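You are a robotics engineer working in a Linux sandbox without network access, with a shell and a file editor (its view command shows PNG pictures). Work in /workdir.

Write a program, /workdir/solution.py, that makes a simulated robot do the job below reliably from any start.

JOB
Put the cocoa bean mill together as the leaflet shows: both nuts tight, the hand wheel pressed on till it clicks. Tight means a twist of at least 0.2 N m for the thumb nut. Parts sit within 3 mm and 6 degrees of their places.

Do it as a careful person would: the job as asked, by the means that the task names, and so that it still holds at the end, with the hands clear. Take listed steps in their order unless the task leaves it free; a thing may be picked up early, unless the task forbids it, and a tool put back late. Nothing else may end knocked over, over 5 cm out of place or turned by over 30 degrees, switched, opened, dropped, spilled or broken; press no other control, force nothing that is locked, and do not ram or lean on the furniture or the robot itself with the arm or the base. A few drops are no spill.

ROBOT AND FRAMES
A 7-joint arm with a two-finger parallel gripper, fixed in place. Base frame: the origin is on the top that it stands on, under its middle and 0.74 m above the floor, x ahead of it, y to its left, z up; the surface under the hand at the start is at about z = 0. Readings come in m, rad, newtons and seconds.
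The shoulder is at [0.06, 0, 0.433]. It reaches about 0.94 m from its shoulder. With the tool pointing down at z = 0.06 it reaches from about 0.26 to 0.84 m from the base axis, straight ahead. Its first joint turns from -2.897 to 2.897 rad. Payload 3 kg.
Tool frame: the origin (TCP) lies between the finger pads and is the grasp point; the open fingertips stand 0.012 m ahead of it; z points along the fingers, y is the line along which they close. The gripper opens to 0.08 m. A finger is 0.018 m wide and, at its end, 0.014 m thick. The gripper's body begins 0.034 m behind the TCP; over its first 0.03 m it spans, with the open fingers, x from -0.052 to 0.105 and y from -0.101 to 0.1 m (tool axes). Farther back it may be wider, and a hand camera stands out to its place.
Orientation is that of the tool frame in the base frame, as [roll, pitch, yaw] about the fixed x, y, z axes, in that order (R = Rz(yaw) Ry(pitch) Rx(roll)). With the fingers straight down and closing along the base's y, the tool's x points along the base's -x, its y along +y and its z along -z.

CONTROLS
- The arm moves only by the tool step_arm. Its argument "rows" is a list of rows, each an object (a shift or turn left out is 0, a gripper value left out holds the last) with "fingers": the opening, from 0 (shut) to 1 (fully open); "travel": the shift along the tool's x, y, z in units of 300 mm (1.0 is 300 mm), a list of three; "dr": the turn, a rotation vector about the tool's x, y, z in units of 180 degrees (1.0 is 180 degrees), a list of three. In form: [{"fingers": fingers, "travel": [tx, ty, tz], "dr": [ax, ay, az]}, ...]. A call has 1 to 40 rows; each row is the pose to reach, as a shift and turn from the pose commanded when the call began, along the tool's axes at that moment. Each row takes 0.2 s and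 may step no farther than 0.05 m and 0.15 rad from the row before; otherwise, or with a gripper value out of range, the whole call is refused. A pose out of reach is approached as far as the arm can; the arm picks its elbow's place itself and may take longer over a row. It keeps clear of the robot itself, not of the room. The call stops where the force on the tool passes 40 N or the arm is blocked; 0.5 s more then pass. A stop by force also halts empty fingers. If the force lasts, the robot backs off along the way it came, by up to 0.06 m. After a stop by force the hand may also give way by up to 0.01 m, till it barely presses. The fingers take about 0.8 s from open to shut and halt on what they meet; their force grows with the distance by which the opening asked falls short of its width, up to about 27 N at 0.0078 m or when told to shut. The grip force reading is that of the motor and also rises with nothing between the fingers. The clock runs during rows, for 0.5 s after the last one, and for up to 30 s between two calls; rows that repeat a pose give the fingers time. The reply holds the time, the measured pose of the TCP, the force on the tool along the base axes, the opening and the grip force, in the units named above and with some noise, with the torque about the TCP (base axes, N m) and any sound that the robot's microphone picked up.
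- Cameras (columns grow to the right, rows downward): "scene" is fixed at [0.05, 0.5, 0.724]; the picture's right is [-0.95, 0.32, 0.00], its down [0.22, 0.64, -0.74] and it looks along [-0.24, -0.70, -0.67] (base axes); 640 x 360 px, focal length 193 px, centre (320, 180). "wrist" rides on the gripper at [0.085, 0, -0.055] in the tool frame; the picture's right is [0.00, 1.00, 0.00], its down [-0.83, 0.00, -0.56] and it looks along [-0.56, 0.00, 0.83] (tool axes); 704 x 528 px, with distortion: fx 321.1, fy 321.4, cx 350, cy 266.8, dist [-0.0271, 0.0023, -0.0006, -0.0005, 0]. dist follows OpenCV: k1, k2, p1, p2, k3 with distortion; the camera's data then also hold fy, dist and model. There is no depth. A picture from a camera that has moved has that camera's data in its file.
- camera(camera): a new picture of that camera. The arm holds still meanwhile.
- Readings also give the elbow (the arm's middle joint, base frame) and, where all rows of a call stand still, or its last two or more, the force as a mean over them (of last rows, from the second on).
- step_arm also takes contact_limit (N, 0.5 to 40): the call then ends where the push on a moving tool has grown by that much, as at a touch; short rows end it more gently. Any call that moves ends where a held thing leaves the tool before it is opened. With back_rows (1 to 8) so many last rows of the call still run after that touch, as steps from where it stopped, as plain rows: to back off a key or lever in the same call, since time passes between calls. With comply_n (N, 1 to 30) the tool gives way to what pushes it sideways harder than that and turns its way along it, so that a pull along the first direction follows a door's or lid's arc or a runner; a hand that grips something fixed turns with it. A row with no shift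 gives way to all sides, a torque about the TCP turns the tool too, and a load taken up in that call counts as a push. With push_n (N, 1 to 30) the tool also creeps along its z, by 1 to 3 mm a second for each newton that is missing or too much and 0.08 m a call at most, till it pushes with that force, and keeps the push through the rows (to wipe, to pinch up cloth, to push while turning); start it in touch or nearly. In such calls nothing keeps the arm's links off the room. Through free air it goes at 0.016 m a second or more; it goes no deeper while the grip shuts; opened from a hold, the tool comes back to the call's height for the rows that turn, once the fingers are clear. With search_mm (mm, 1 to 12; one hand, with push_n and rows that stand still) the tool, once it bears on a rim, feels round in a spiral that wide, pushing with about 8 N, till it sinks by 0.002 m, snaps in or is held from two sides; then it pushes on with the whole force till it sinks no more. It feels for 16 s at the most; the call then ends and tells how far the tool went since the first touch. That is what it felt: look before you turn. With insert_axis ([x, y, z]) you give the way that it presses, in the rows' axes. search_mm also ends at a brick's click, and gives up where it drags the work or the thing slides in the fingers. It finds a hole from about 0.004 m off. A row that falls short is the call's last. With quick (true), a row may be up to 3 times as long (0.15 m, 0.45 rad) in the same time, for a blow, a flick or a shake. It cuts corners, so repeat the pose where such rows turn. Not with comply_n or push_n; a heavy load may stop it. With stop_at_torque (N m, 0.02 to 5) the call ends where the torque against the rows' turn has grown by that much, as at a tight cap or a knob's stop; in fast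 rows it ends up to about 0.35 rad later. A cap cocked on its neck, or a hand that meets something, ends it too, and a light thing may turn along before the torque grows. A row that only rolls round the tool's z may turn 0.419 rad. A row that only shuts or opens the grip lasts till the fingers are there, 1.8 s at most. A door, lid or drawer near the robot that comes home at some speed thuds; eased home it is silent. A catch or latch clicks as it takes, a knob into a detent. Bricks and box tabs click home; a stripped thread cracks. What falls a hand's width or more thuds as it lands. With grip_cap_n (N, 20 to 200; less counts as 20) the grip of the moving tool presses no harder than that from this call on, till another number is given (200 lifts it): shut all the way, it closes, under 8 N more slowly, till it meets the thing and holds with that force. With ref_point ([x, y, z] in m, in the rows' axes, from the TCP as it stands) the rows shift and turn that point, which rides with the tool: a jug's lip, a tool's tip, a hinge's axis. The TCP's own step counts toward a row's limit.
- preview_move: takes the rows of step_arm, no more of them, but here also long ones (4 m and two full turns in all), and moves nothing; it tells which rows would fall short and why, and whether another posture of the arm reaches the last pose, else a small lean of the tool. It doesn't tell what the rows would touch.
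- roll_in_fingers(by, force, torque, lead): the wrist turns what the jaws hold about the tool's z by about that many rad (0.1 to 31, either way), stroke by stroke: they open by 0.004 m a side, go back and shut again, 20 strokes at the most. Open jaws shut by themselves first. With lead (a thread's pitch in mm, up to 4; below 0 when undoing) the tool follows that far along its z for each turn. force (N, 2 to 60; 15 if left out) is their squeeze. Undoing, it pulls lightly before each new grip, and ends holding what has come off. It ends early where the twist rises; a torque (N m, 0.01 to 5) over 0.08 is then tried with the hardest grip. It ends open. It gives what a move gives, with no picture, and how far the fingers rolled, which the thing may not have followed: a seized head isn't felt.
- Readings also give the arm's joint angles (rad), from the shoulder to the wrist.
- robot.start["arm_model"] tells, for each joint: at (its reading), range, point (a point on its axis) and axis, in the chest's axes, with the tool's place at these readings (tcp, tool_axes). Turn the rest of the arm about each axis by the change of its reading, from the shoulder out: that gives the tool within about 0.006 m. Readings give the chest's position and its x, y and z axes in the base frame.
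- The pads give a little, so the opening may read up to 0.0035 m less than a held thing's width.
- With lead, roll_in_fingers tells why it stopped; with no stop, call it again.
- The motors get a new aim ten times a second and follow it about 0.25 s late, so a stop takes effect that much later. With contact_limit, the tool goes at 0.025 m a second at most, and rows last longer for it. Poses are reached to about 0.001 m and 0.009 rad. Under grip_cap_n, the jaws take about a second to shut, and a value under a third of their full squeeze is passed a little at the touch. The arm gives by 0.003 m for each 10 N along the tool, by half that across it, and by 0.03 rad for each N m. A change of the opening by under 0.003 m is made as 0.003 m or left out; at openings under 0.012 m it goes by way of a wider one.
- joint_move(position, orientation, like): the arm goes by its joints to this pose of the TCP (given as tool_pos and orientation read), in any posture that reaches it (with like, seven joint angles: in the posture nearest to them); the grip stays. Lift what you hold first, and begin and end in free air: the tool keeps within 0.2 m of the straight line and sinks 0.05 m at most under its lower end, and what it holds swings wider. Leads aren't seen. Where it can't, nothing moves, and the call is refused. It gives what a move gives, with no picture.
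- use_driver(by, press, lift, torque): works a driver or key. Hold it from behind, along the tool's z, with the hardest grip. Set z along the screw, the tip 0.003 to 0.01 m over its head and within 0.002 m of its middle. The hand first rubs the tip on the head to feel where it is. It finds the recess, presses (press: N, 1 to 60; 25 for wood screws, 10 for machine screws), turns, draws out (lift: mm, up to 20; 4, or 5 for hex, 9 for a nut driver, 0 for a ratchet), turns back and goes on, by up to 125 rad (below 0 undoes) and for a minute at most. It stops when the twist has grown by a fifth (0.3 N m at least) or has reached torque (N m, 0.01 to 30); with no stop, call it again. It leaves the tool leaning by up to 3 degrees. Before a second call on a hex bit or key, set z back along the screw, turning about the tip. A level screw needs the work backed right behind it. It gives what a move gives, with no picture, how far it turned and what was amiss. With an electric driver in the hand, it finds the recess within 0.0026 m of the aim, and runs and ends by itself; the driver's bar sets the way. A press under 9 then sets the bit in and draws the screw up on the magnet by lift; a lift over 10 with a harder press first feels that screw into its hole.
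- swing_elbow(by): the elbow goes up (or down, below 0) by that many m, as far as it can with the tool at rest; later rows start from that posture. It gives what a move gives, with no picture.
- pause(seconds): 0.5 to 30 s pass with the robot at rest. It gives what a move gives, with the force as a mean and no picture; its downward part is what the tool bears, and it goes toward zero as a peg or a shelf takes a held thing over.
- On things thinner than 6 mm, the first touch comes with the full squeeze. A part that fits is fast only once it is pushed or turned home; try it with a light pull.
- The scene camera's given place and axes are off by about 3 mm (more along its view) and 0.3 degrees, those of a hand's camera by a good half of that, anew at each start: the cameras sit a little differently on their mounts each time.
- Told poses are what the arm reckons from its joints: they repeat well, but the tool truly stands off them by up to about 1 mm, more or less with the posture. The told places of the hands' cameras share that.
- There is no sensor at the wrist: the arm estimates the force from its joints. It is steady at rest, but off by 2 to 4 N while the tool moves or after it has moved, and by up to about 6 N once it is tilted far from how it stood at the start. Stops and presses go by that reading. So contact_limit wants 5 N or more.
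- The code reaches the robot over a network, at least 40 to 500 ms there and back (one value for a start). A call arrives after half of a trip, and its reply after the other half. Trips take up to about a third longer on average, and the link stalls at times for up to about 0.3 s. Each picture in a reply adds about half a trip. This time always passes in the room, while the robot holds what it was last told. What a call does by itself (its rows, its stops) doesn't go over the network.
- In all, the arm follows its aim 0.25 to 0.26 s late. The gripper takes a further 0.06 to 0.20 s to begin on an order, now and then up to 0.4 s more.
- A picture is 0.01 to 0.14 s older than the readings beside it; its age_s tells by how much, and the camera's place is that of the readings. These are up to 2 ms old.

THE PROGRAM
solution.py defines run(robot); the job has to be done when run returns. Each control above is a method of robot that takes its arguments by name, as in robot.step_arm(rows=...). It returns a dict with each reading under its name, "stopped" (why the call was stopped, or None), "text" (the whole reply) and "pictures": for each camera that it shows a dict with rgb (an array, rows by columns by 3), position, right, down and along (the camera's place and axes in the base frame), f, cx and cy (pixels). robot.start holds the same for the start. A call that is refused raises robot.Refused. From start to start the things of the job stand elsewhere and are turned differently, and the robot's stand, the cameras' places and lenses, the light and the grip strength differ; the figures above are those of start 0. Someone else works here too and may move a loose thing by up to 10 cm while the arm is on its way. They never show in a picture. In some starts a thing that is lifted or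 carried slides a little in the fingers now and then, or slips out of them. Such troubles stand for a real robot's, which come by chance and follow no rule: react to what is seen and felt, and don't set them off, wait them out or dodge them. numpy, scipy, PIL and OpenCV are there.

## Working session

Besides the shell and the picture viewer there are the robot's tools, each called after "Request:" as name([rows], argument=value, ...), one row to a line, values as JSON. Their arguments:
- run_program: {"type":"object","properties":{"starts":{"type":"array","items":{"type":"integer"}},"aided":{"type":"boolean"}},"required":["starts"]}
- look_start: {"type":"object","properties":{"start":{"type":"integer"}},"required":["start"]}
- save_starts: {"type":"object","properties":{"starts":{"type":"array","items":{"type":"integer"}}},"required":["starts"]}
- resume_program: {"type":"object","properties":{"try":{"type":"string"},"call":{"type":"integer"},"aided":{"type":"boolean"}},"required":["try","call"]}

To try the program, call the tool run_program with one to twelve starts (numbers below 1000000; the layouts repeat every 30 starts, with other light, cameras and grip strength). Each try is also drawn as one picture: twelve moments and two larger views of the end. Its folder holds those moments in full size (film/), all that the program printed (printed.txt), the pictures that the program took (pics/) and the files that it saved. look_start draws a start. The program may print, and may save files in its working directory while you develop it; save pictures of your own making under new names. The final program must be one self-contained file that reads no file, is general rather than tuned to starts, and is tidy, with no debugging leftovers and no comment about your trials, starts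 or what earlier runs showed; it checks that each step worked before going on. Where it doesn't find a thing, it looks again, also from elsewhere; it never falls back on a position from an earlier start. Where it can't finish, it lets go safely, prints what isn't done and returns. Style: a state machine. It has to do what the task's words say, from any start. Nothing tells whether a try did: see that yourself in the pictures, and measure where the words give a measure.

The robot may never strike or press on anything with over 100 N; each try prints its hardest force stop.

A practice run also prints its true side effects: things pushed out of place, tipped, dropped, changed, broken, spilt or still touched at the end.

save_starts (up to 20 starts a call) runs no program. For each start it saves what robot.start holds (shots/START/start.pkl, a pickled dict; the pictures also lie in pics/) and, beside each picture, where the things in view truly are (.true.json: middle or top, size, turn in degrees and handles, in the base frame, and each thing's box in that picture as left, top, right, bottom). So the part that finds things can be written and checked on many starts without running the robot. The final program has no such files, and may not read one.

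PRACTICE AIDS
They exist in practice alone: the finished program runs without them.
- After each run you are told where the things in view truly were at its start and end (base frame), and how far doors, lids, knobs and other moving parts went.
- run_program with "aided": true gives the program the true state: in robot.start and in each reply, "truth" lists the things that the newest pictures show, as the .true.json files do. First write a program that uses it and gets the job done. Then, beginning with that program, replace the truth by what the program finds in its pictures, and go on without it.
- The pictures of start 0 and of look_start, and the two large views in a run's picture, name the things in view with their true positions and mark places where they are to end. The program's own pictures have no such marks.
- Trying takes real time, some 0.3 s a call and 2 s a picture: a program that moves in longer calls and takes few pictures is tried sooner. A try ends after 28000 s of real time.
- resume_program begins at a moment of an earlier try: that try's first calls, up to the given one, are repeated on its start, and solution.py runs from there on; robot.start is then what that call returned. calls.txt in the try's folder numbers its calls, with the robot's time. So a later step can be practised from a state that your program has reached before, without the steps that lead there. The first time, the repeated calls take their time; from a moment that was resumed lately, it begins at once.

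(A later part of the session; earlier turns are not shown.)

```bash
cd /workdir && cat src/m_job.py dev/wrap.py dev/build.py dev/x1.py
```

```text
# --------------------------------------------------------------------------
# The job, as a state machine: each state does its part and returns the next
# --------------------------------------------------------------------------

class Job:
    MOST_TRIES = 8
    GAZE = turn(X_AXIS, 0.25)

    def __init__(self, robot):
        self.arm, self.room, self.steps = Arm(robot), Room(), leaflet_steps()
        self.chooser = Chooser(self.arm, self.room)
        self.first_view = self.arm.view_of(robot.start)
        self.thing = self.grasp = self.reach = self.held = self.site = None
        self.to_mill = False
        self.trouble = ''

    def run(self):
        state = self.find_mill
        while state is not None:
            state = state()

    @property
    def step(self):
        return self.steps[0]

    def failed(self, trouble, state):
        """Counts a failure against the present step; goes on with `state` while tries are left."""
        self.trouble = trouble
        self.step.tries += 1
        return state if self.step.tries < self.MOST_TRIES else self.give_up

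    # ---- moving ----

    def planner(self):
        """For ways above all that stands on the table."""
        load = None if self.held is None else self.thing.kind.shape.boxes.moved(self.held)
        obstacles = self.room.obstacles([] if self.held is None else [self.thing], SAFE_LEVEL - 0.025)
        return Planner(self.arm, gripper(self.arm.width, load), obstacles)

    def retreat(self):
        """Goes back the way it came, till the hand and its load are above all that stands on the table."""
        arm, reach = self.arm, self.reach
        lead = unit(reach.ready[:3, 3] - reach.work[:3, 3])
        left = (reach.ready[:3, 3] - arm.pose[:3, 3]) @ lead
        if left > MM:
            arm.glide(shift(*(left * lead)) @ arm.pose, speed=0.05)
        arm.glide(transform(reach.above[:3, 3], arm.pose[:3, :3]), speed=0.12)

    # ---- looking ----

    def look_down(self, target, distance):
        """A picture of a point from about straight above, or None."""
        yaw = yaw_of(self.room.mill)
        leans = [(0.0, 0.0)] + list(itertools.product((0.25, 0.5), np.arange(8) * np.pi / 4))
        options = list(itertools.product(leans, np.arange(12) * np.pi / 6))
        goals = [shift(*target) @ turn((np.cos(side), np.sin(side), 0), tilt) @ turn(Z_AXIS, yaw + roll)
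                 @ shift(z=distance) @ turn(X_AXIS, np.pi) @ inverse(self.arm.camera @ self.GAZE)
                 for (tilt, side), roll in options]
        costs = np.array([3 * tilt + 1.5 * abs(np.sin(roll)) for (tilt, _), roll in options])
        return None if self.planner().visit(goals, costs) is None else self.arm.look()

    def steady_view(self):
        self.arm.rest()
        return self.arm.look()

    def see_mill(self, view):
        """Measures the mill's place as the arm reckons it in its present posture; tells whether it is there."""
        others = [(t.kind.shape, t.pose) for t in self.room.fitted + self.room.loose]
        fit = fit_shape(FRAME, self.site, [view], (0.001, 0.001, 0.0006, 0.002, 0.002, 0.003), (5, 3, 2, 1.5), others)
        if fit.score > 0.25:
            self.site = fit.pose
        return fit.score > 0.25

    def see_held(self, view):
        """Measures how the part sits in the fingers; tells whether it was made out."""
        tool, kind = self.arm.pose, self.thing.kind
        pitches = [0] if kind in (DRIVE, IDLE) else span(-0.3, 0.3, 0.03)
        ranges = span(-0.008, 0.008, MM), [0], span(-0.004, 0.008, MM), [0], pitches, [0]
        fit = search_shape(kind.shape, tool @ self.held, view, ranges, (0.002, 0.0005, 0.002, 0.01, 0.05, 0.01),
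                           self.room.mill_solids(), tool)
        if fit.score > 0.35:
            self.held = inverse(tool) @ fit.pose
        self.thing.pose = tool @ self.held
        return fit.score > 0.35

    def see_thing(self, view):
        """Brings the place of the thing to be taken up to date; tells whether it is in the picture."""
        thing = self.thing
        ranges = span(-0.004, 0.004, MM), span(-0.004, 0.004, MM), [0], [0], [0], span(-0.06, 0.06, 0.03)
        fit = search_shape(thing.kind.shape, thing.pose, view, ranges, (0.002, 0.002, 0, 0, 0, 0.03), self.room.solids(thing))
        if fit.score > 0.35:
            self.reach.move(fit.pose @ inverse(thing.pose))
            thing.pose = fit.pose
        return fit.score > 0.35

    def is_holding(self):
        return abs(self.arm.width + 0.001 - self.grasp.width) < min(0.004, 0.7 * self.grasp.width)

    # ---- getting to know the table ----

    def find_mill(self):
        """Looks for the frame in the first picture and then all round, and makes sure of it from above."""
        home = shift(z=max(0.0, 0.36 - self.arm.pose[2, 3])) @ self.arm.pose
        for yaw in (None, 0.5, -0.5, 1.0, 0.0, 0.25, -0.25, 0.75, -0.75):
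            if yaw is not None and self.planner().visit([home @ turn(Z_AXIS, yaw * np.pi)], np.zeros(1)) is None:
                continue
            guesses = Finder([self.first_view if yaw is None else self.arm.look()]).find(MILLS, [], least=0.58)
            if guesses:
                self.room.mill = guesses[0]
                view = self.look_down(guesses[0][:3, 3], 0.5)
                found = [] if view is None else Finder([view]).find(MILLS, [])
                if found:
                    self.room.mill, self.first_view = found[0], view
                    return self.find_leaflet
        self.trouble = 'the frame was not found'
        return self.give_up

    def find_leaflet(self):
        room = self.room
        for y in (None, 0.15, -0.15):
            view = self.first_view if y is None else self.look_down(apply(room.mill, (0, y, 0)), 0.55)
            room.leaflet = None if view is None else Finder([view]).leaflet(room.mill)
            if room.leaflet is not None:
                if apply(inverse(room.mill), room.leaflet[:3, 3])[1] < 0:
                    room.mill = room.mill @ turn(Z_AXIS, np.pi)
                return self.calibrate
        self.trouble = 'the leaflet was not found'
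        return self.give_up

    def calibrate(self):
        """Learns the camera's place on the hand, and the frame's on the table, from pictures all round the frame."""
        arm, room, views = self.arm, self.room, [self.first_view]
        for yaw in np.radians([45, 135, 225, 315]):
            goals = [room.mill @ turn(Z_AXIS, yaw + aside) @ shift(out, 0, height) @ turn(X_AXIS, np.pi)
                     for aside in (0, -0.4, 0.4) for out, height in ((0.06, 0.16), (0.02, 0.16), (0.04, 0.21))]
            if self.planner().visit(goals, 0.3 * np.arange(len(goals))) is not None:
                arm.rest()
                views.append(arm.look())
        fit = fit_shape(FRAME, room.mill, views, (0.01, 0.01, 0, 0, 0, 0.05), (14, 10, 7, 5, 3, 2, 2, 1.5, 1.5),
                        mount=arm.mount)
        if len(views) < 3 or fit.score < 0.35:
            room.leaflet = None
            return self.failed('the frame could not be measured', self.find_mill)
        room.mill, arm.mount = fit.pose, fit.mount
        return self.survey

    def survey(self):
        """Finds all loose things afresh, in pictures from high above."""
        room = self.room
        sway = 0.05 * (self.step.tries % 3) * np.array([1, -1, 0])
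        views = [self.look_down(apply(room.mill, (x, -0.04, 0) + sway), 0.48) for x in (-0.3, 0, 0.3)]
        finder = Finder([view for view in views if view is not None])
        room.loose, room.bare = [], finder.bare_table(room.mill)
        for kind in (RESTS, DRIVE, IDLE, HOPPERS, PANS, WHEELS, BLOCKS, BARS, NUTS):
            count = 1 if kind is RESTS else sum(step.kind is kind for step in self.steps)
            poses = []
            if count and kind in (DRIVE, IDLE) and room.of_kind(RESTS):
                rollers = [(t.kind.shape, t.pose) for t in room.of_kind(DRIVE)]
                poses = [finder.roller_on_rest(kind, room.of_kind(RESTS)[0].pose, rollers)]
                poses = [pose for pose in poses if pose is not None]
            if count and not poses:
                poses = finder.find(kind, room.solids(), count)
            room.loose += [Thing(kind, pose) for pose in poses]
        return self.choose

    # ---- taking a part ----

    def choose(self):
        if not self.steps:
            return self.finish
        if not self.room.of_kind(self.step.kind):
            return self.failed('the part was not found', self.survey)
        choice = self.chooser.direct(self.step) or self.chooser.detour(self.step) or self.chooser.clearing(self.step)
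        if choice is None:
            return self.failed('the hand cannot get at the part or its seat', self.survey)
        self.thing, self.grasp, self.reach, self.to_mill = choice.thing, choice.grasp, choice.reach, choice.to_mill
        return self.approach

    def approach(self):
        """Goes above the part and then close to it, looking each time where it is now."""
        arm = self.arm
        arm.grip(self.grasp.opening)
        if not self.planner().travel(self.reach.q):
            return self.failed('there is no way to the part', self.survey)
        if not self.see_thing(self.steady_view()):
            return self.failed('the part is not where it was', self.survey)
        if not arm.creep(self.reach.ready) or not self.see_thing(self.steady_view()):
            return self.failed('the way to the part is not as it was', self.back_off)
        return self.pick

    def back_off(self):
        self.retreat()
        return self.survey

    def pick(self):
        arm, work = self.arm, self.reach.work
        if not arm.creep(shift(z=0.018) @ work, work, limit=8) and gap(arm.pose, work)[0] > 0.002:
            return self.failed('the fingers met something', self.back_off)
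        arm.grip(0.0)
        if not self.is_holding():
            arm.grip(self.grasp.opening)
            return self.failed('the fingers missed the part', self.back_off)
        self.held = inverse(arm.pose) @ work @ self.grasp.held
        self.held[1, 3] = self.grasp.held[1, 3]
        self.retreat()
        if not self.is_holding():
            return self.lost
        self.see_held(arm.look())
        return self.carry if self.to_mill else self.set_down

    def lost(self):
        self.held = None
        self.arm.grip(self.grasp.opening)
        return self.failed('the part slipped from the fingers', self.survey)

    def set_down(self):
        """Stands the part where it can be taken as the mill needs it."""
        arm = self.arm
        self.reach = self.chooser.parking(self.thing, self.held, self.grasp.width)
        if self.reach is None or not self.planner().travel(self.reach.q):
            self.trouble = 'there is no place to set the part down'
            return self.give_up
        arm.creep(self.reach.ready, shift(z=-0.003) @ self.reach.work, limit=6)
        self.thing.pose, self.held = flat_pose(*place_of(arm.pose @ self.held)) @ self.thing.kind.stencil.lie, None
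        arm.grip(self.grasp.width + 0.008)
        self.retreat()
        return self.choose

    # ---- putting it on the mill ----

    def carry(self):
        self.reach = self.chooser.at_mill(self.step, self.thing, self.held, self.grasp.width)
        if self.reach is None:
            return self.failed('the part sits badly in the fingers', self.set_down)
        if not self.planner().travel(self.reach.q) or not self.arm.creep(self.reach.ready):
            return self.failed('there is no way to the mill', self.set_down) if self.is_holding() else self.lost
        self.site = self.room.mill
        return self.line_up

    @property
    def way(self):
        return self.site[:3, :3] @ self.step.way

    def aim(self, out):
        """The tool's pose that has the part that far out from its seat."""
        seat = self.step.kind.nearest_twin(self.site @ self.step.seat, self.arm.pose @ self.held)
        return shift(*(out * self.way)) @ seat @ inverse(self.held)

    def depth_left(self):
        return ((self.arm.pose @ self.held)[:3, 3] - (self.site @ self.step.seat)[:3, 3]) @ self.way

    def line_up(self):
        for out in (0.012, 0.003):
            self.arm.creep(self.aim(self.step.entry + out))
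            view = self.steady_view()
            if not self.is_holding():
                return self.lost
            self.see_held(view)
            self.see_mill(view)
        return self.insert

    def insert(self):
        step = self.step
        self.arm.creep(self.aim(step.entry + MM), self.aim(step.short - 0.0015))
        print('   depth left %.1f' % (self.depth_left() / MM))
        return getattr(self, step.securing)

    def release(self):
        self.thing.pose, self.held = self.room.mill @ inverse(self.site) @ self.arm.pose @ self.held, None
        self.arm.grip(self.grasp.width + 2 * RELEASE_SLACK)
        self.room.loose.remove(self.thing)
        self.room.fitted.append(self.thing)
        self.retreat()
        return self.check

    def tighten(self):
        for _ in range(6):
            if self.arm.screw(31, THREAD_PITCH, NUT_TORQUE):
                break
        print('   depth left %.1f' % (self.depth_left() / MM))
        return self.release

    def press(self):
        if 'snap' not in self.arm.text:
            self.arm.press(-self.way, 28, 3)
        print('   depth left %.1f' % (self.depth_left() / MM))
        return self.release

    def leave_halfway(self):
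        self.release()
        return self.push_home

    def push_home(self):
        arm = self.arm
        arm.grip(0.0)
        self.reach = self.chooser.pushing(self.step, self.thing)
        if self.reach is None or not self.planner().travel(self.reach.q):
            return self.give_up
        arm.creep(self.reach.ready)
        arm.creep(self.reach.work, limit=8)
        self.thing.pose = self.room.mill @ self.step.seat
        self.retreat()
        return self.check

    def check(self):
        view = self.steady_view()
        fit = fit_shape(self.thing.kind.shape, self.thing.pose, [view], (0.002, 0.002, 0.003, 0.03, 0.03, 0.03),
                        (5, 3, 2, 1.5), self.room.mill_solids(without=self.thing))
        self.thing.pose = fit.pose
        self.steps.pop(0)
        return self.choose

    # ---- the end ----

    def finish(self):
        print('The mill is put together.')

    def give_up(self):
        print('Not done: %s (%s).' % (', '.join(step.name for step in self.steps), self.trouble))


def run(robot):
    Job(robot).run()


# ======================= development wrapper =======================
import pickle, time, traceback, io, base64, zlib
np.set_printoptions(suppress=True, precision=1, linewidth=200)
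DEV = dict(n=0, calls=0, job=None, pic=None, truth=None, clock=0, inner=0, t0=time.time())
OPTS = globals().get('OPTS', {})
ALL_KINDS = [v for v in list(globals().values()) if isinstance(v, Kind)]
def rel(T):
    job = DEV['job']; M = job.room.mill if job.room.mill is not None else np.eye(4)
    P = inverse(M) @ T
    return '%s' % (P[:3, 3] * 1000)
def plain(o, memo):
    """job state as plain data"""
    if isinstance(o, Kind): return ('K', o.name)
    if isinstance(o, (View, Spy)): return ('V', None)
    if isinstance(o, np.ndarray): return ('A', o.tolist())
    if isinstance(o, np.generic): return ('V', o.item())
    if isinstance(o, (list, tuple)): return ('L', [plain(x, memo) for x in o])
    if isinstance(o, dict): return ('D', {k: plain(x, memo) for k, x in o.items()})
    if hasattr(o, '__dict__'):
        if id(o) in memo: return ('R', id(o))
        memo[id(o)] = 1
        return ('O', id(o), type(o).__name__, {k: plain(v, memo) for k, v in o.__dict__.items()})
    return ('V', o)
def unplain(d, memo):
    t = d[0]
    if t == 'K': return [k for k in ALL_KINDS if k.name == d[1]][0]
    if t == 'V': return d[1]
    if t == 'A': return np.array(d[1])
    if t == 'L': return [unplain(x, memo) for x in d[1]]
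    if t == 'D': return {k: unplain(x, memo) for k, x in d[1].items()}
    if t == 'R': return memo[d[1]]
    o = memo[d[1]] = object.__new__(globals()[d[2]])
    for k, v in d[3].items(): o.__dict__[k] = unplain(v, memo)
    return o
class Spy:
    def __init__(s, robot): s.r = robot; s.Refused = robot.Refused; s.start = robot.start
    def __getattr__(s, k):
        f = getattr(s.r, k)
        def g(**kw):
            DEV['calls'] += 1
            if time.time() - DEV['t0'] > OPTS.get('limit', 1900) or DEV['calls'] > 1100: raise KeyboardInterrupt('dev limit')
            try: r = f(**kw)
            except s.Refused as e:
                DEV['calls'] -= 1; print('   REFUSED', k, str(e)[:200]); raise
            if k == 'camera':
                DEV['n'] += 1; DEV['pic'] = dict(r['pictures']['wrist']); DEV['truth'] = r.get('truth')
                job = DEV['job']
                D = dict(DEV['pic']); D['jpg'] = cv2.imencode('.png', D.pop('rgb'))[1].tobytes()
                pickle.dump(dict(pic=D, truth=DEV['truth'], width=job.arm.width, mount=job.arm.mount, camera=job.arm.camera, mill=job.room.mill, held=job.held, q=job.arm.q, site=job.site,
                                 loose=[(t.kind.name, t.pose) for t in job.room.loose], fitted=[(t.kind.name, t.pose) for t in job.room.fitted], leaflet=job.room.leaflet,
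                                 thing=None if job.thing is None else (job.thing.kind.name, job.thing.pose)), open('p%03d.pkl' % DEV['n'], 'wb'))
            elif 'tool_pos' in r:
                DEV['clock'] = r['clock']
                T = transform(r['tool_pos'])
                extra = {a: (np.round(b, 3).tolist()) for a, b in kw.items() if a not in ('rows', 'position', 'orientation', 'like', 'seconds')}
                txt = ' | '.join(l for l in r['text'].split('\n') if not l.startswith(('clock', 'tool_pos', 'orientation', 'wrist_force', 'moment', 'grip_', 'joint angles', 'elbow', 'chest', 'mean force', 'joints allow')) and l.strip())
                if OPTS.get('verbose') or extra or txt:
                    print('   #%d %s %s -> %s F%s w%.1f %s' % (DEV['calls'], k, extra or '', rel(T), np.array(r['wrist_force']), r['grip_width'] * 1000, txt[:600]))
                if OPTS.get('keys') and k != 'step_arm' and k != 'joint_move' and k != 'pause': print({a: b for a, b in r.items() if a not in ('text', 'pictures', 'truth')})
            return r
        return g
def logged(f, seek):
    def g(shape, pose, *a, **kw):
        DEV['inner'] += 1
        try: fit = f(shape, pose, *a, **kw)
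        finally: DEV['inner'] -= 1
        who = traceback.extract_stack(limit=2)[0].name
        if not DEV['inner'] and who not in ('find', 'roller_on_rest', '<listcomp>') and DEV['job'] is not None:
            name = [k.name for k in ALL_KINDS if k.shape is shape][0]
            pickle.dump((DEV['n'], name, fit.pose, who), open('fits.pkl', 'ab'))
            d = inverse(DEV['job'].arm.pose) if who == 'see_held' else inverse(DEV['job'].room.mill)
            a_, b_ = d @ pose, d @ fit.pose
            print('   p%03d %s %.2f n%d at %s moved %s rot %s' % (DEV['n'], who, fit.score, fit.samples, b_[:3, 3] * 1000, (b_[:3, 3] - a_[:3, 3]) * 1000, np.degrees(rotvec_of(b_ @ inverse(a_)))))
        return fit
    return g
fit_shape, search_shape = logged(fit_shape, 0), logged(search_shape, 1)
def run(robot):
    if OPTS.get('snap'):
        snap = pickle.loads(zlib.decompress(base64.b64decode(OPTS['snap'])))
        job = DEV['job'] = unplain(snap['job'], {}); job.arm.robot = Spy(robot); DEV['calls'] = snap['calls']; DEV['n'] = snap['n']
        fresh = leaflet_steps()
        for k, v in OPTS.get('defaults', {}).items(): job.__dict__.setdefault(k, v)
        job.steps[:] = [[f for f in fresh if f.name == s.name][0] for s in job.steps]
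        state = getattr(job, OPTS.get('state') or snap['state'])
    else:
        job = DEV['job'] = Job(Spy(robot)); state = job.find_mill
    t0 = DEV['t0'] = time.time()
    import sys
    out, log = sys.stdout, open('log.txt', 'w')
    notes = []
    sys.stdout = log
    try:
        while state is not None:
            line = '[%s] %s t=%.0f #%d real %.0f %s' % (state.__name__, job.steps[0].name if job.steps else '', DEV['clock'], DEV['calls'], time.time() - t0, job.trouble)
            print(line, flush=True)
            if job.trouble: notes.append(line)
            pickle.dump(dict(job=plain(job, {}), calls=DEV['calls'], n=DEV['n'], state=state.__name__), open('s%03d_%s.pkl' % (DEV['calls'], state.__name__), 'wb'))
            job.trouble = job.trouble if state.__name__ == 'give_up' else ''
            if time.time() - t0 > OPTS.get('limit', 1900): break
            if OPTS.get('until') and job.steps and OPTS['until'] in (job.steps[0].name, state.__name__): break
            state = job.advance(state) if hasattr(job, 'advance') else state()
    except (Exception, KeyboardInterrupt):
        notes.append(traceback.format_exc()[-1200:]); print(traceback.format_exc())
    finally:
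        sys.stdout = out; log.close()
    print('\n'.join(notes[-8:] + [line]))
import sys,glob,pickle,zlib,base64,ast,os
src=''.join(open(f).read() for f in sorted(glob.glob('/workdir/src/*.py')))
a=sys.argv[1] if len(sys.argv)>1 else 'dict()'
if a!='final':
    o=eval(a)
    if 'resume' in o:
        tag,call=o.pop('resume')[:2]
        fs=sorted(glob.glob('/workdir/runs/%s*/s%s*.pkl'%(tag,call if isinstance(call,str) else '%03d_'%call)),key=os.path.getmtime); f=fs[-1]; print(f)
        o['snap']=base64.b64encode(zlib.compress(open(f,'rb').read())).decode()
    extra=open('/workdir/dev/'+o.pop('extra')).read() if 'extra' in o else ''
    src+='\nOPTS = %r\n'%o+open('/workdir/dev/wrap.py').read()+'\n'+extra
ast.parse(src); open('/workdir/solution.py','w').write(src)
_steps=leaflet_steps
def leaflet_steps(): return [s for s in _steps() if s.kind is not NUTS]
def lost(self):
    arm=self.arm; name=self.thing.kind.name; at=arm.pose[:3,3].copy(); start=self.thing0
    self.held=None; arm.grip(0.06)
    arm.glide(shift(z=max(0.001,0.2-arm.pose[2,3]))@arm.pose)
    best=None
    for d in (0.45,):
        self.look_down(at*(1,1,0),d)
        known=[t.pose[:3,3] for t in self.room.loose+self.room.fitted if t is not self.thing and t.kind is self.thing.kind]
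        c=[t for t in DEV['truth'] if name in t['name'] and all(np.linalg.norm(t['centre']-k)>0.02 for k in known)]
        best=min(c,key=lambda t:np.linalg.norm(t['centre']-at),default=None)
    self.trouble='DROP %s at %s picked %s -> %s'%(name,rel(transform(at)),rel(start),best and (rel(transform(best['centre'])),best['tilt']))
    if best:
        c=np.array(best['centre']); self.look_down(c,0.25)
        for yaw in np.radians([0,120,240]):
            goals=[shift(*c)@turn(Z_AXIS,yaw+a)@shift(0.05,0,h)@turn(X_AXIS,np.pi) for a in (0,-0.4,0.4) for h in (0.13,0.18)]
            if self.planner().visit(goals,0.3*np.arange(6)) is not None: self.steady_view()
    self.room.loose.remove(self.thing); self.steps.pop(0)
    return self.choose
Job.lost=lost
_pick=Job.pick
def pick(self):
    self.thing0=self.thing.pose; return _pick(self)
Job.pick=pick
def failed(self,trouble,state):
    self.trouble=trouble; self.step.tries+=1
    if self.step.tries>1 and self.held is None: self.steps.pop(0); return self.survey if self.steps else None
    return state
Job.failed=failed
```

View /workdir/start0/pics/000_scene.png

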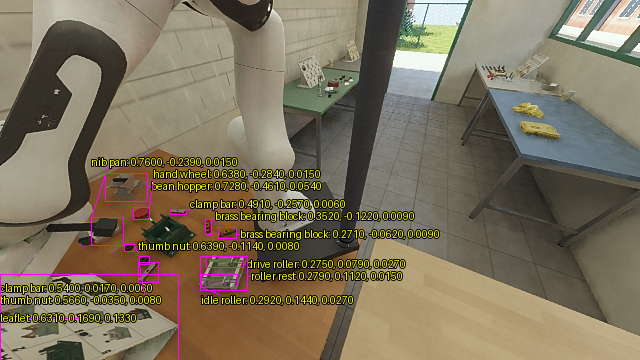

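```bash
cd /workdir && cat dev/lib.py dev/show.py dev/plan1.py dev/det2.py dev/events.py; ls runs; ls runs/020_start50 | head -30
```

```text
import glob, pickle, json, os, sys
_src=''.join(open(f).read() for f in sorted(glob.glob('/workdir/src/*.py')))
open('/workdir/tmp/built.py','w').write(_src)
exec(compile(_src,'/workdir/tmp/built.py','exec'))
np.set_printoptions(suppress=True,precision=4,linewidth=170)
def load(path,mount=None):
    v=View(pickle.load(open(path+'.pkl','rb'))['pic'],mount); v.name=path.split('/')[-1]; return v
def fingers_mask(v):
    m=np.ones((528,704),np.uint8)
    cv2.fillPoly(m,[np.array([[0,528],[0,470],[160,345],[228,345],[242,400],[220,445],[150,528]]),np.array([[704,528],[704,470],[540,345],[472,345],[458,400],[480,445],[550,528]]),np.array([[0,505],[704,505],[704,528],[0,528]])],0)
    v.free=m>0
def overlay(v,items,size=600,pad=25,gain=0.75,center=None):
    E=[]
    for sh,T in items:
        e=Edges(sh,T,v,[o for o in items if o[0] is not sh or o[1] is not T],step=1.5); e.place(T); E.append(e.pixels)
    P=np.vstack(E)
    if len(P)==0: P=np.array([[0,0],[704,528.]])
    Q=E[0] if len(E[0]) else P
    c=(Q.min(0)+Q.max(0))/2; h=(Q.max(0)-Q.min(0)).max()/2+pad; s=size/(2*h)
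    M=np.array([[s,0,size/2-s*c[0]],[0,s,size/2-s*c[1]]])
    im=cv2.warpAffine((255*(v.rgb[...,::-1]/255.)**gain).astype(np.uint8),M,(size,size),flags=cv2.INTER_CUBIC)
    for p in P@M[:,:2].T+M[:,2]: cv2.circle(im,(int(p[0]*16),int(p[1]*16)),12,(255,0,255),-1,cv2.LINE_AA,4)
    cv2.putText(im,getattr(v,'name',''),(3,14),0,0.5,(0,255,255),1)
    return im
def grid(ims,n,out='/workdir/tmp/a.png'):
    ims=list(ims)
    while len(ims)%n: ims.append(ims[0]*0)
    cv2.imwrite(out,np.vstack([np.hstack(ims[i:i+n]) for i in range(0,len(ims),n)]))
def dimfit(build,dims,free,T,views,mount=None,fitmount=False,posefree=(0,1,5),reaches=(5,4,3,2,2,1.5,1.5),others=(),verbose=True):
    """build(dims)->(solids,lines)"""
    mount=np.zeros(6) if mount is None else mount.copy(); dims=dict(dims)
    for reach in reaches:
        for v in views: v.remount(mount)
        so,li=build(dims); sh=Shape({STEEL:so},li); E=[Edges(sh,T,v,others) for v in views]; E=[e for e in E if len(e.points)]
        for e in E: e.measure(T,reach)
        def res(x):
            d=dict(dims); 
            for k,dx in zip(free,x[12:]): d[k]+=dx*1000
            so,li=build(d); C=np.vstack(list(so)+list(li))*MM; out=[]
            for e in E:
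                e.points=C[e.ends[:,0]]+e.share[:,None]*(C[e.ends[:,1]]-C[e.ends[:,0]])
                out.append(e.misses(inverse(e.view.told@twist(mount+x[6:12]))@T@twist(x[:6])))
            return np.concatenate(out)
        n=12+len(free); act=list(posefree)+(list(range(6,12)) if fitmount else [])+list(range(12,n))
        x=np.zeros(n); r0=res(x); J=np.stack([(res(np.eye(n)[i]*1e-5)-r0)/1e-5 for i in act],1)
        st=np.concatenate([e.strength for e in E]); dx=np.zeros(len(act))
        for it in range(8):
            r=r0+J@dx; w=st/(1+(r/(reach*0.25))**2)**2
            H=J.T@(J*w[:,None])+np.eye(len(act))*2e5*np.array([1 if (i<3 or 6<=i<9 or i>=12) else 0.002 for i in act])
            dx=-np.linalg.solve(H,J.T@(w*r0))
        x[act]=dx; T=T@twist(x[:6]); mount+=x[6:12]
        for k,d in zip(free,x[12:]): dims[k]+=d*1000
    for v in views: v.remount(mount)
    if verbose: print('inl %.2f rms %.2f'%(np.mean((abs(r)<0.7)*st),np.sqrt(np.sum(w*r*r)/w.sum())),'pose',T[:3,3],np.degrees(rotvec_of(T)),'mount',mount[:3]*1000,np.degrees(mount[3:]),{k:round(float(dims[k]),2) for k in free})
    return dims,T,mount
def rundir(s): 
    return sorted(glob.glob('/workdir/runs/01[0-3]_start%d'%s))[-1]+'/'
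def loadv(path,mount=None):
    D=pickle.load(open(path,'rb')); v=View(D['pic'],mount); v.name=path.split('/')[-2][4:]+' '+path.split('/')[-1][:-4]
    v.hide([apply(D['pose'],p) for p in finger_outlines(D['width'])]); v.D=D; return v
def truth_of(s):
    T={}
    lists=[pickle.load(open(f,'rb'))['truth'] for f in glob.glob(rundir(s)+'[sc]?.pkl')]+[json.load(open(f))['things'] for f in glob.glob('/workdir/shots/%d/pics/*.true.json'%s)]
    for L in lists:
        for t in L: T[(t['name'],round(t['centre'][0],2),round(t['centre'][1],2))]=t
    return list(T.values())
from lib import *
KINDS={k.name:k for k in (BLOCKS,BARS,NUTS,DRIVE,IDLE,WHEELS,HOPPERS,PANS,RESTS,MILLS)}
def rd(tag):
    if '_' in tag: return sorted(glob.glob('/workdir/runs/%s_start%s'%tuple(tag.split('_'))))[-1]+'/'
    return sorted(glob.glob('/workdir/runs/'+(tag+'*' if len(tag)==3 and tag[0]=='0' or tag[0]=='r' and 0 else tag[1:]+'_*' if tag[0]=='r' else '*_start'+tag)))[-1]+'/'
def pic(tag,n):
    D=pickle.load(open(rd(tag)+'p%03d.pkl'%n,'rb'))
    if 'jpg' in D['pic']: D['pic']['rgb']=cv2.imdecode(np.frombuffer(D['pic'].pop('jpg'),np.uint8),1)
    v=View(D['pic'],D['mount']); v.tool=v.told@inverse(D['camera'])
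    v.hide([apply(v.tool,p) for p in finger_outlines(D['width'])]); v.D=D; v.name='%s p%d'%(tag,n); return v
def room_of(v):
    R=Room(); R.mill=v.D['mill']; R.leaflet=v.D['leaflet']; R.loose=[Thing(KINDS[n],p) for n,p in v.D['loose']]; R.fitted=[Thing(KINDS[n],p) for n,p in v.D['fitted']]; return R
def fits(tag):
    f=rd(tag)+'fits.pkl'; out=[]
    if os.path.exists(f):
        with open(f,'rb') as h:
            while True:
                try: out.append(pickle.load(h))
                except EOFError: break
    return out
if __name__=='__main__':
    ims=[]; full='-f' in sys.argv; raw='-r' in sys.argv; size=400
    for a in [a for a in sys.argv[1:] if not a.startswith('-')]:
        tag,ns=a.split(':')
        for n in map(int,ns.split(',')):
            v=pic(tag,n); F=[(KINDS[k].shape,p) for i,k,p,w in fits(tag) if i==n]
            if not F and v.D['thing']:
                k=KINDS[v.D['thing'][0]]; F=[(k.shape,v.tool@v.D['held'] if v.D['held'] is not None else v.D['thing'][1])]
            if full:
                im=np.ascontiguousarray(v.rgb[...,::-1]).copy()
                for sh,T in ([] if raw else F):
                    e=Edges(sh,T,v,[o for o in F if o[0] is not sh],step=3); e.place(T)
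                    for p in e.pixels: cv2.circle(im,(int(p[0]*16),int(p[1]*16)),10,(255,0,255),-1,cv2.LINE_AA,4)
                cv2.putText(im,v.name,(3,14),0,0.5,(0,255,255),1); ims.append(im)
            else: ims.append(overlay(v,F,size=size,pad=40))
    grid(ims,min(len(ims),2 if full else 4))
from det2 import *
class FakeArm:
    def __init__(s,start):
        s.kinematics=Kinematics(start); s.q=np.array(start['joint angles'])
ST=pickle.load(open(glob.glob('/workdir/shots/*/start.pkl')[0],'rb'))
def full_room(s):
    R=true_room(s); f='tmp/bare%d.pk'%s
    if not os.path.exists(f): pickle.dump(Finder([loadv(f,CAL[s][1]) for f in sorted(glob.glob(rundir(s)+'s?.pkl'))]).bare_table(R.mill),open(f,'wb'))
    R.bare=pickle.load(open(f,'rb')); return R
def short(n): return n.replace('bearing ','').replace('clamp ','').replace('thumb ','').replace('left ','L').replace('right ','R').replace('hand ','').replace('bean ','').replace('nib ','')
if __name__=='__main__':
  for s in map(int,sys.argv[1:]):
    R=full_room(s); arm=FakeArm(ST); C=Chooser(arm,R); out=[]; t0=time.time()
    for st in leaflet_steps():
        for tries in range(5):
            c=C.direct(st) or C.detour(st) or C.clearing(st)
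            if c is None:
                th=R.of_kind(st.kind)[0]; out.append('%s:NONE(seat %d at %s r%.2f)'%(short(st.name),C.seat_is_free(st,th),np.round(apply(inverse(R.mill),th.pose[:3,3])[:2]*1000).astype(int),np.hypot(*th.pose[:2,3]))); break
            th=c.thing
            if c.to_mill: break
            p=C.parking(th,c.grasp.held,c.grasp.width)
            out.append(('' if th.kind is st.kind else short(st.name)+'<')+short(th.kind.name)+'*%.1f'%c.reach.cost+('NOPARK' if p is None else ''))
            if p is None: break
            th.pose=p.work@c.grasp.held
        else: out.append('LOOP'); th=R.of_kind(st.kind)[0]
        R.loose.remove(th); th.pose=R.mill@st.seat; R.fitted.append(th)
    print(s,'%.0fs'%(time.time()-t0),' '.join(out),flush=True)
from lib import *
import time
NAMES={'roller rest':RESTS,'bean hopper':HOPPERS,'nib pan':PANS,'hand wheel':WHEELS,'brass bearing block':BLOCKS,'clamp bar':BARS,'thumb nut':NUTS,'drive roller':DRIVE,'idle roller':IDLE}
def tpose(t):
    y=np.radians(t['yaw']); n=t['name']
    if 'roller' in n and n!='roller rest': return flat_pose(*t['centre'][:2],y+np.pi/2,0.027)@shift(x=-0.009*(n=='drive roller'))
    return flat_pose(*t['centre'][:2],y)@shift(y=0.011 if n=='nib pan' else 0)
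CAL=pickle.load(open('tmp/cal.pk','rb'))
def true_room(s):
    R=Room(); R.mill=CAL[s][0]
    for t in truth_of(s):
        if t['name']=='leaflet': R.leaflet=tpose(t)
        else: R.loose.append(Thing(NAMES[t['name']],tpose(t)))
    return R
if __name__=='__main__':
  for s in map(int,sys.argv[1:]):
    R=true_room(s); t0=time.time(); V=[loadv(f,CAL[s][1]) for f in sorted(glob.glob(rundir(s)+'s?.pkl'))]
    C=[loadv(f,CAL[s][1]) for f in sorted(glob.glob(rundir(s)+'c?.pkl'))]
    L=Finder(V[:1]).leaflet(R.mill); out=['L none' if L is None else 'L %d/%d'%(gap(L,R.leaflet)[0]*1000,np.degrees(gap(L,R.leaflet)[1])),'front %d%d'%(opens_to_front(R.mill,C),opens_to_front(R.mill@turn(Z_AXIS,np.pi),C))]
    F=Finder(V); known=[(FRAME,R.mill),(STAND,np.eye(4)),(LEAFLET,R.leaflet)]
    def rep(kind,P):
        tp=[t.pose for t in R.loose if t.kind is kind]
        e=[min([(gap(kind.nearest_twin(t,p),p)) for p in P]+[(9,9)]) for t in tp]
        out.append(kind.name.split()[-1][:4]+' '+','.join('%.0f/%.0f'%(a*1000,np.degrees(b)) if a<9 else 'MISS' for a,b in e))
    for kind,n in ((RESTS,1),(HOPPERS,1),(PANS,1),(WHEELS,1),(BLOCKS,2),(BARS,2),(NUTS,2)):
        P=F.find(kind,known,n); rep(kind,P); known+=[(kind.shape,p) for p in P]
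        if kind is RESTS and P:
            kn=[]
            for k in (DRIVE,IDLE):
                p=F.roller_on_rest(k,P[0],kn); rep(k,[] if p is None else [p])
                if p is not None: kn.append((k.shape,p))
            known+=kn
    print(s,'%.0fs'%(time.time()-t0),' '.join(out),flush=True)
import glob,pickle,sys,numpy as np
np.set_printoptions(suppress=True,precision=0)
def events(d):
    known=[]; mill=None; out=[]
    files=sorted(glob.glob(d+'/p[0-9]*.pkl')); Ds=[pickle.load(open(f,'rb')) for f in files]
    M=[D['mill'] for D in Ds if D['mill'] is not None][-1]; Mi=np.linalg.inv(M)
    for f,D in zip(files,Ds):
        n=int(f[-7:-4]); first=D['loose']==[] and D['fitted']==[]
        for t in D['truth'] or []:
            c=np.array(t['centre']); p=(Mi[:3,:3]@c+Mi[:3,3])*1000
            if any(k[0]==t['name'] and np.linalg.norm(k[1]-c)<0.004 for k in known): continue
            if D['held'] is not None and D['thing'][0].split()[-1] in t['name']:
                if np.linalg.norm((D['pic']['position']-c))<0.19: continue
            known.append((t['name'],c))
            if not first: out.append('p%d %s %s tilt %s yaw %.0f r%.2f'%(n,t['name'],p,t['tilt'],t['yaw']-np.degrees(np.arctan2(M[1,0],M[0,0])),np.hypot(*c[:2])))
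    return out
if __name__=='__main__':
    for a in sys.argv[1:]:
        for d in sorted(glob.glob('/workdir/runs/'+a+'*')): print(d[14:]); print('  '+'\n  '.join(events(d)))
002_start1
004_start0
005_start0
006_start0
007_start9
008_start10
009_start10
010_start0
010_start10
011_start1
011_start11
011_start12
011_start13
011_start2
011_start3
011_start4
011_start5
011_start6
011_start7
011_start8
011_start9
012_start11
012_start14
012_start15
012_start16
012_start17
012_start18
012_start19
012_start20
012_start21
013_start22
013_start23
013_start24
013_start25
013_start26
013_start27
013_start28
013_start29
014_start12
015_start12
016_start12
017_start12
018_start12
019_start0
019_start12
019_start3
019_start9
020_start31
020_start33
020_start36
020_start38
020_start39
020_start44
020_start46
020_start47
020_start50
020_start51
calls.txt
film
film.png
fits.pkl
log.txt
p001.pkl
p002.pkl
p003.pkl
p004.pkl
p005.pkl
p006.pkl
p007.pkl
p008.pkl
p009.pkl
p010.pkl
p011.pkl
p012.pkl
p013.pkl
p014.pkl
p015.pkl
p016.pkl
p017.pkl
p018.pkl
p019.pkl
p020.pkl
p021.pkl
p022.pkl
p023.pkl
p024.pkl
p025.pkl
```

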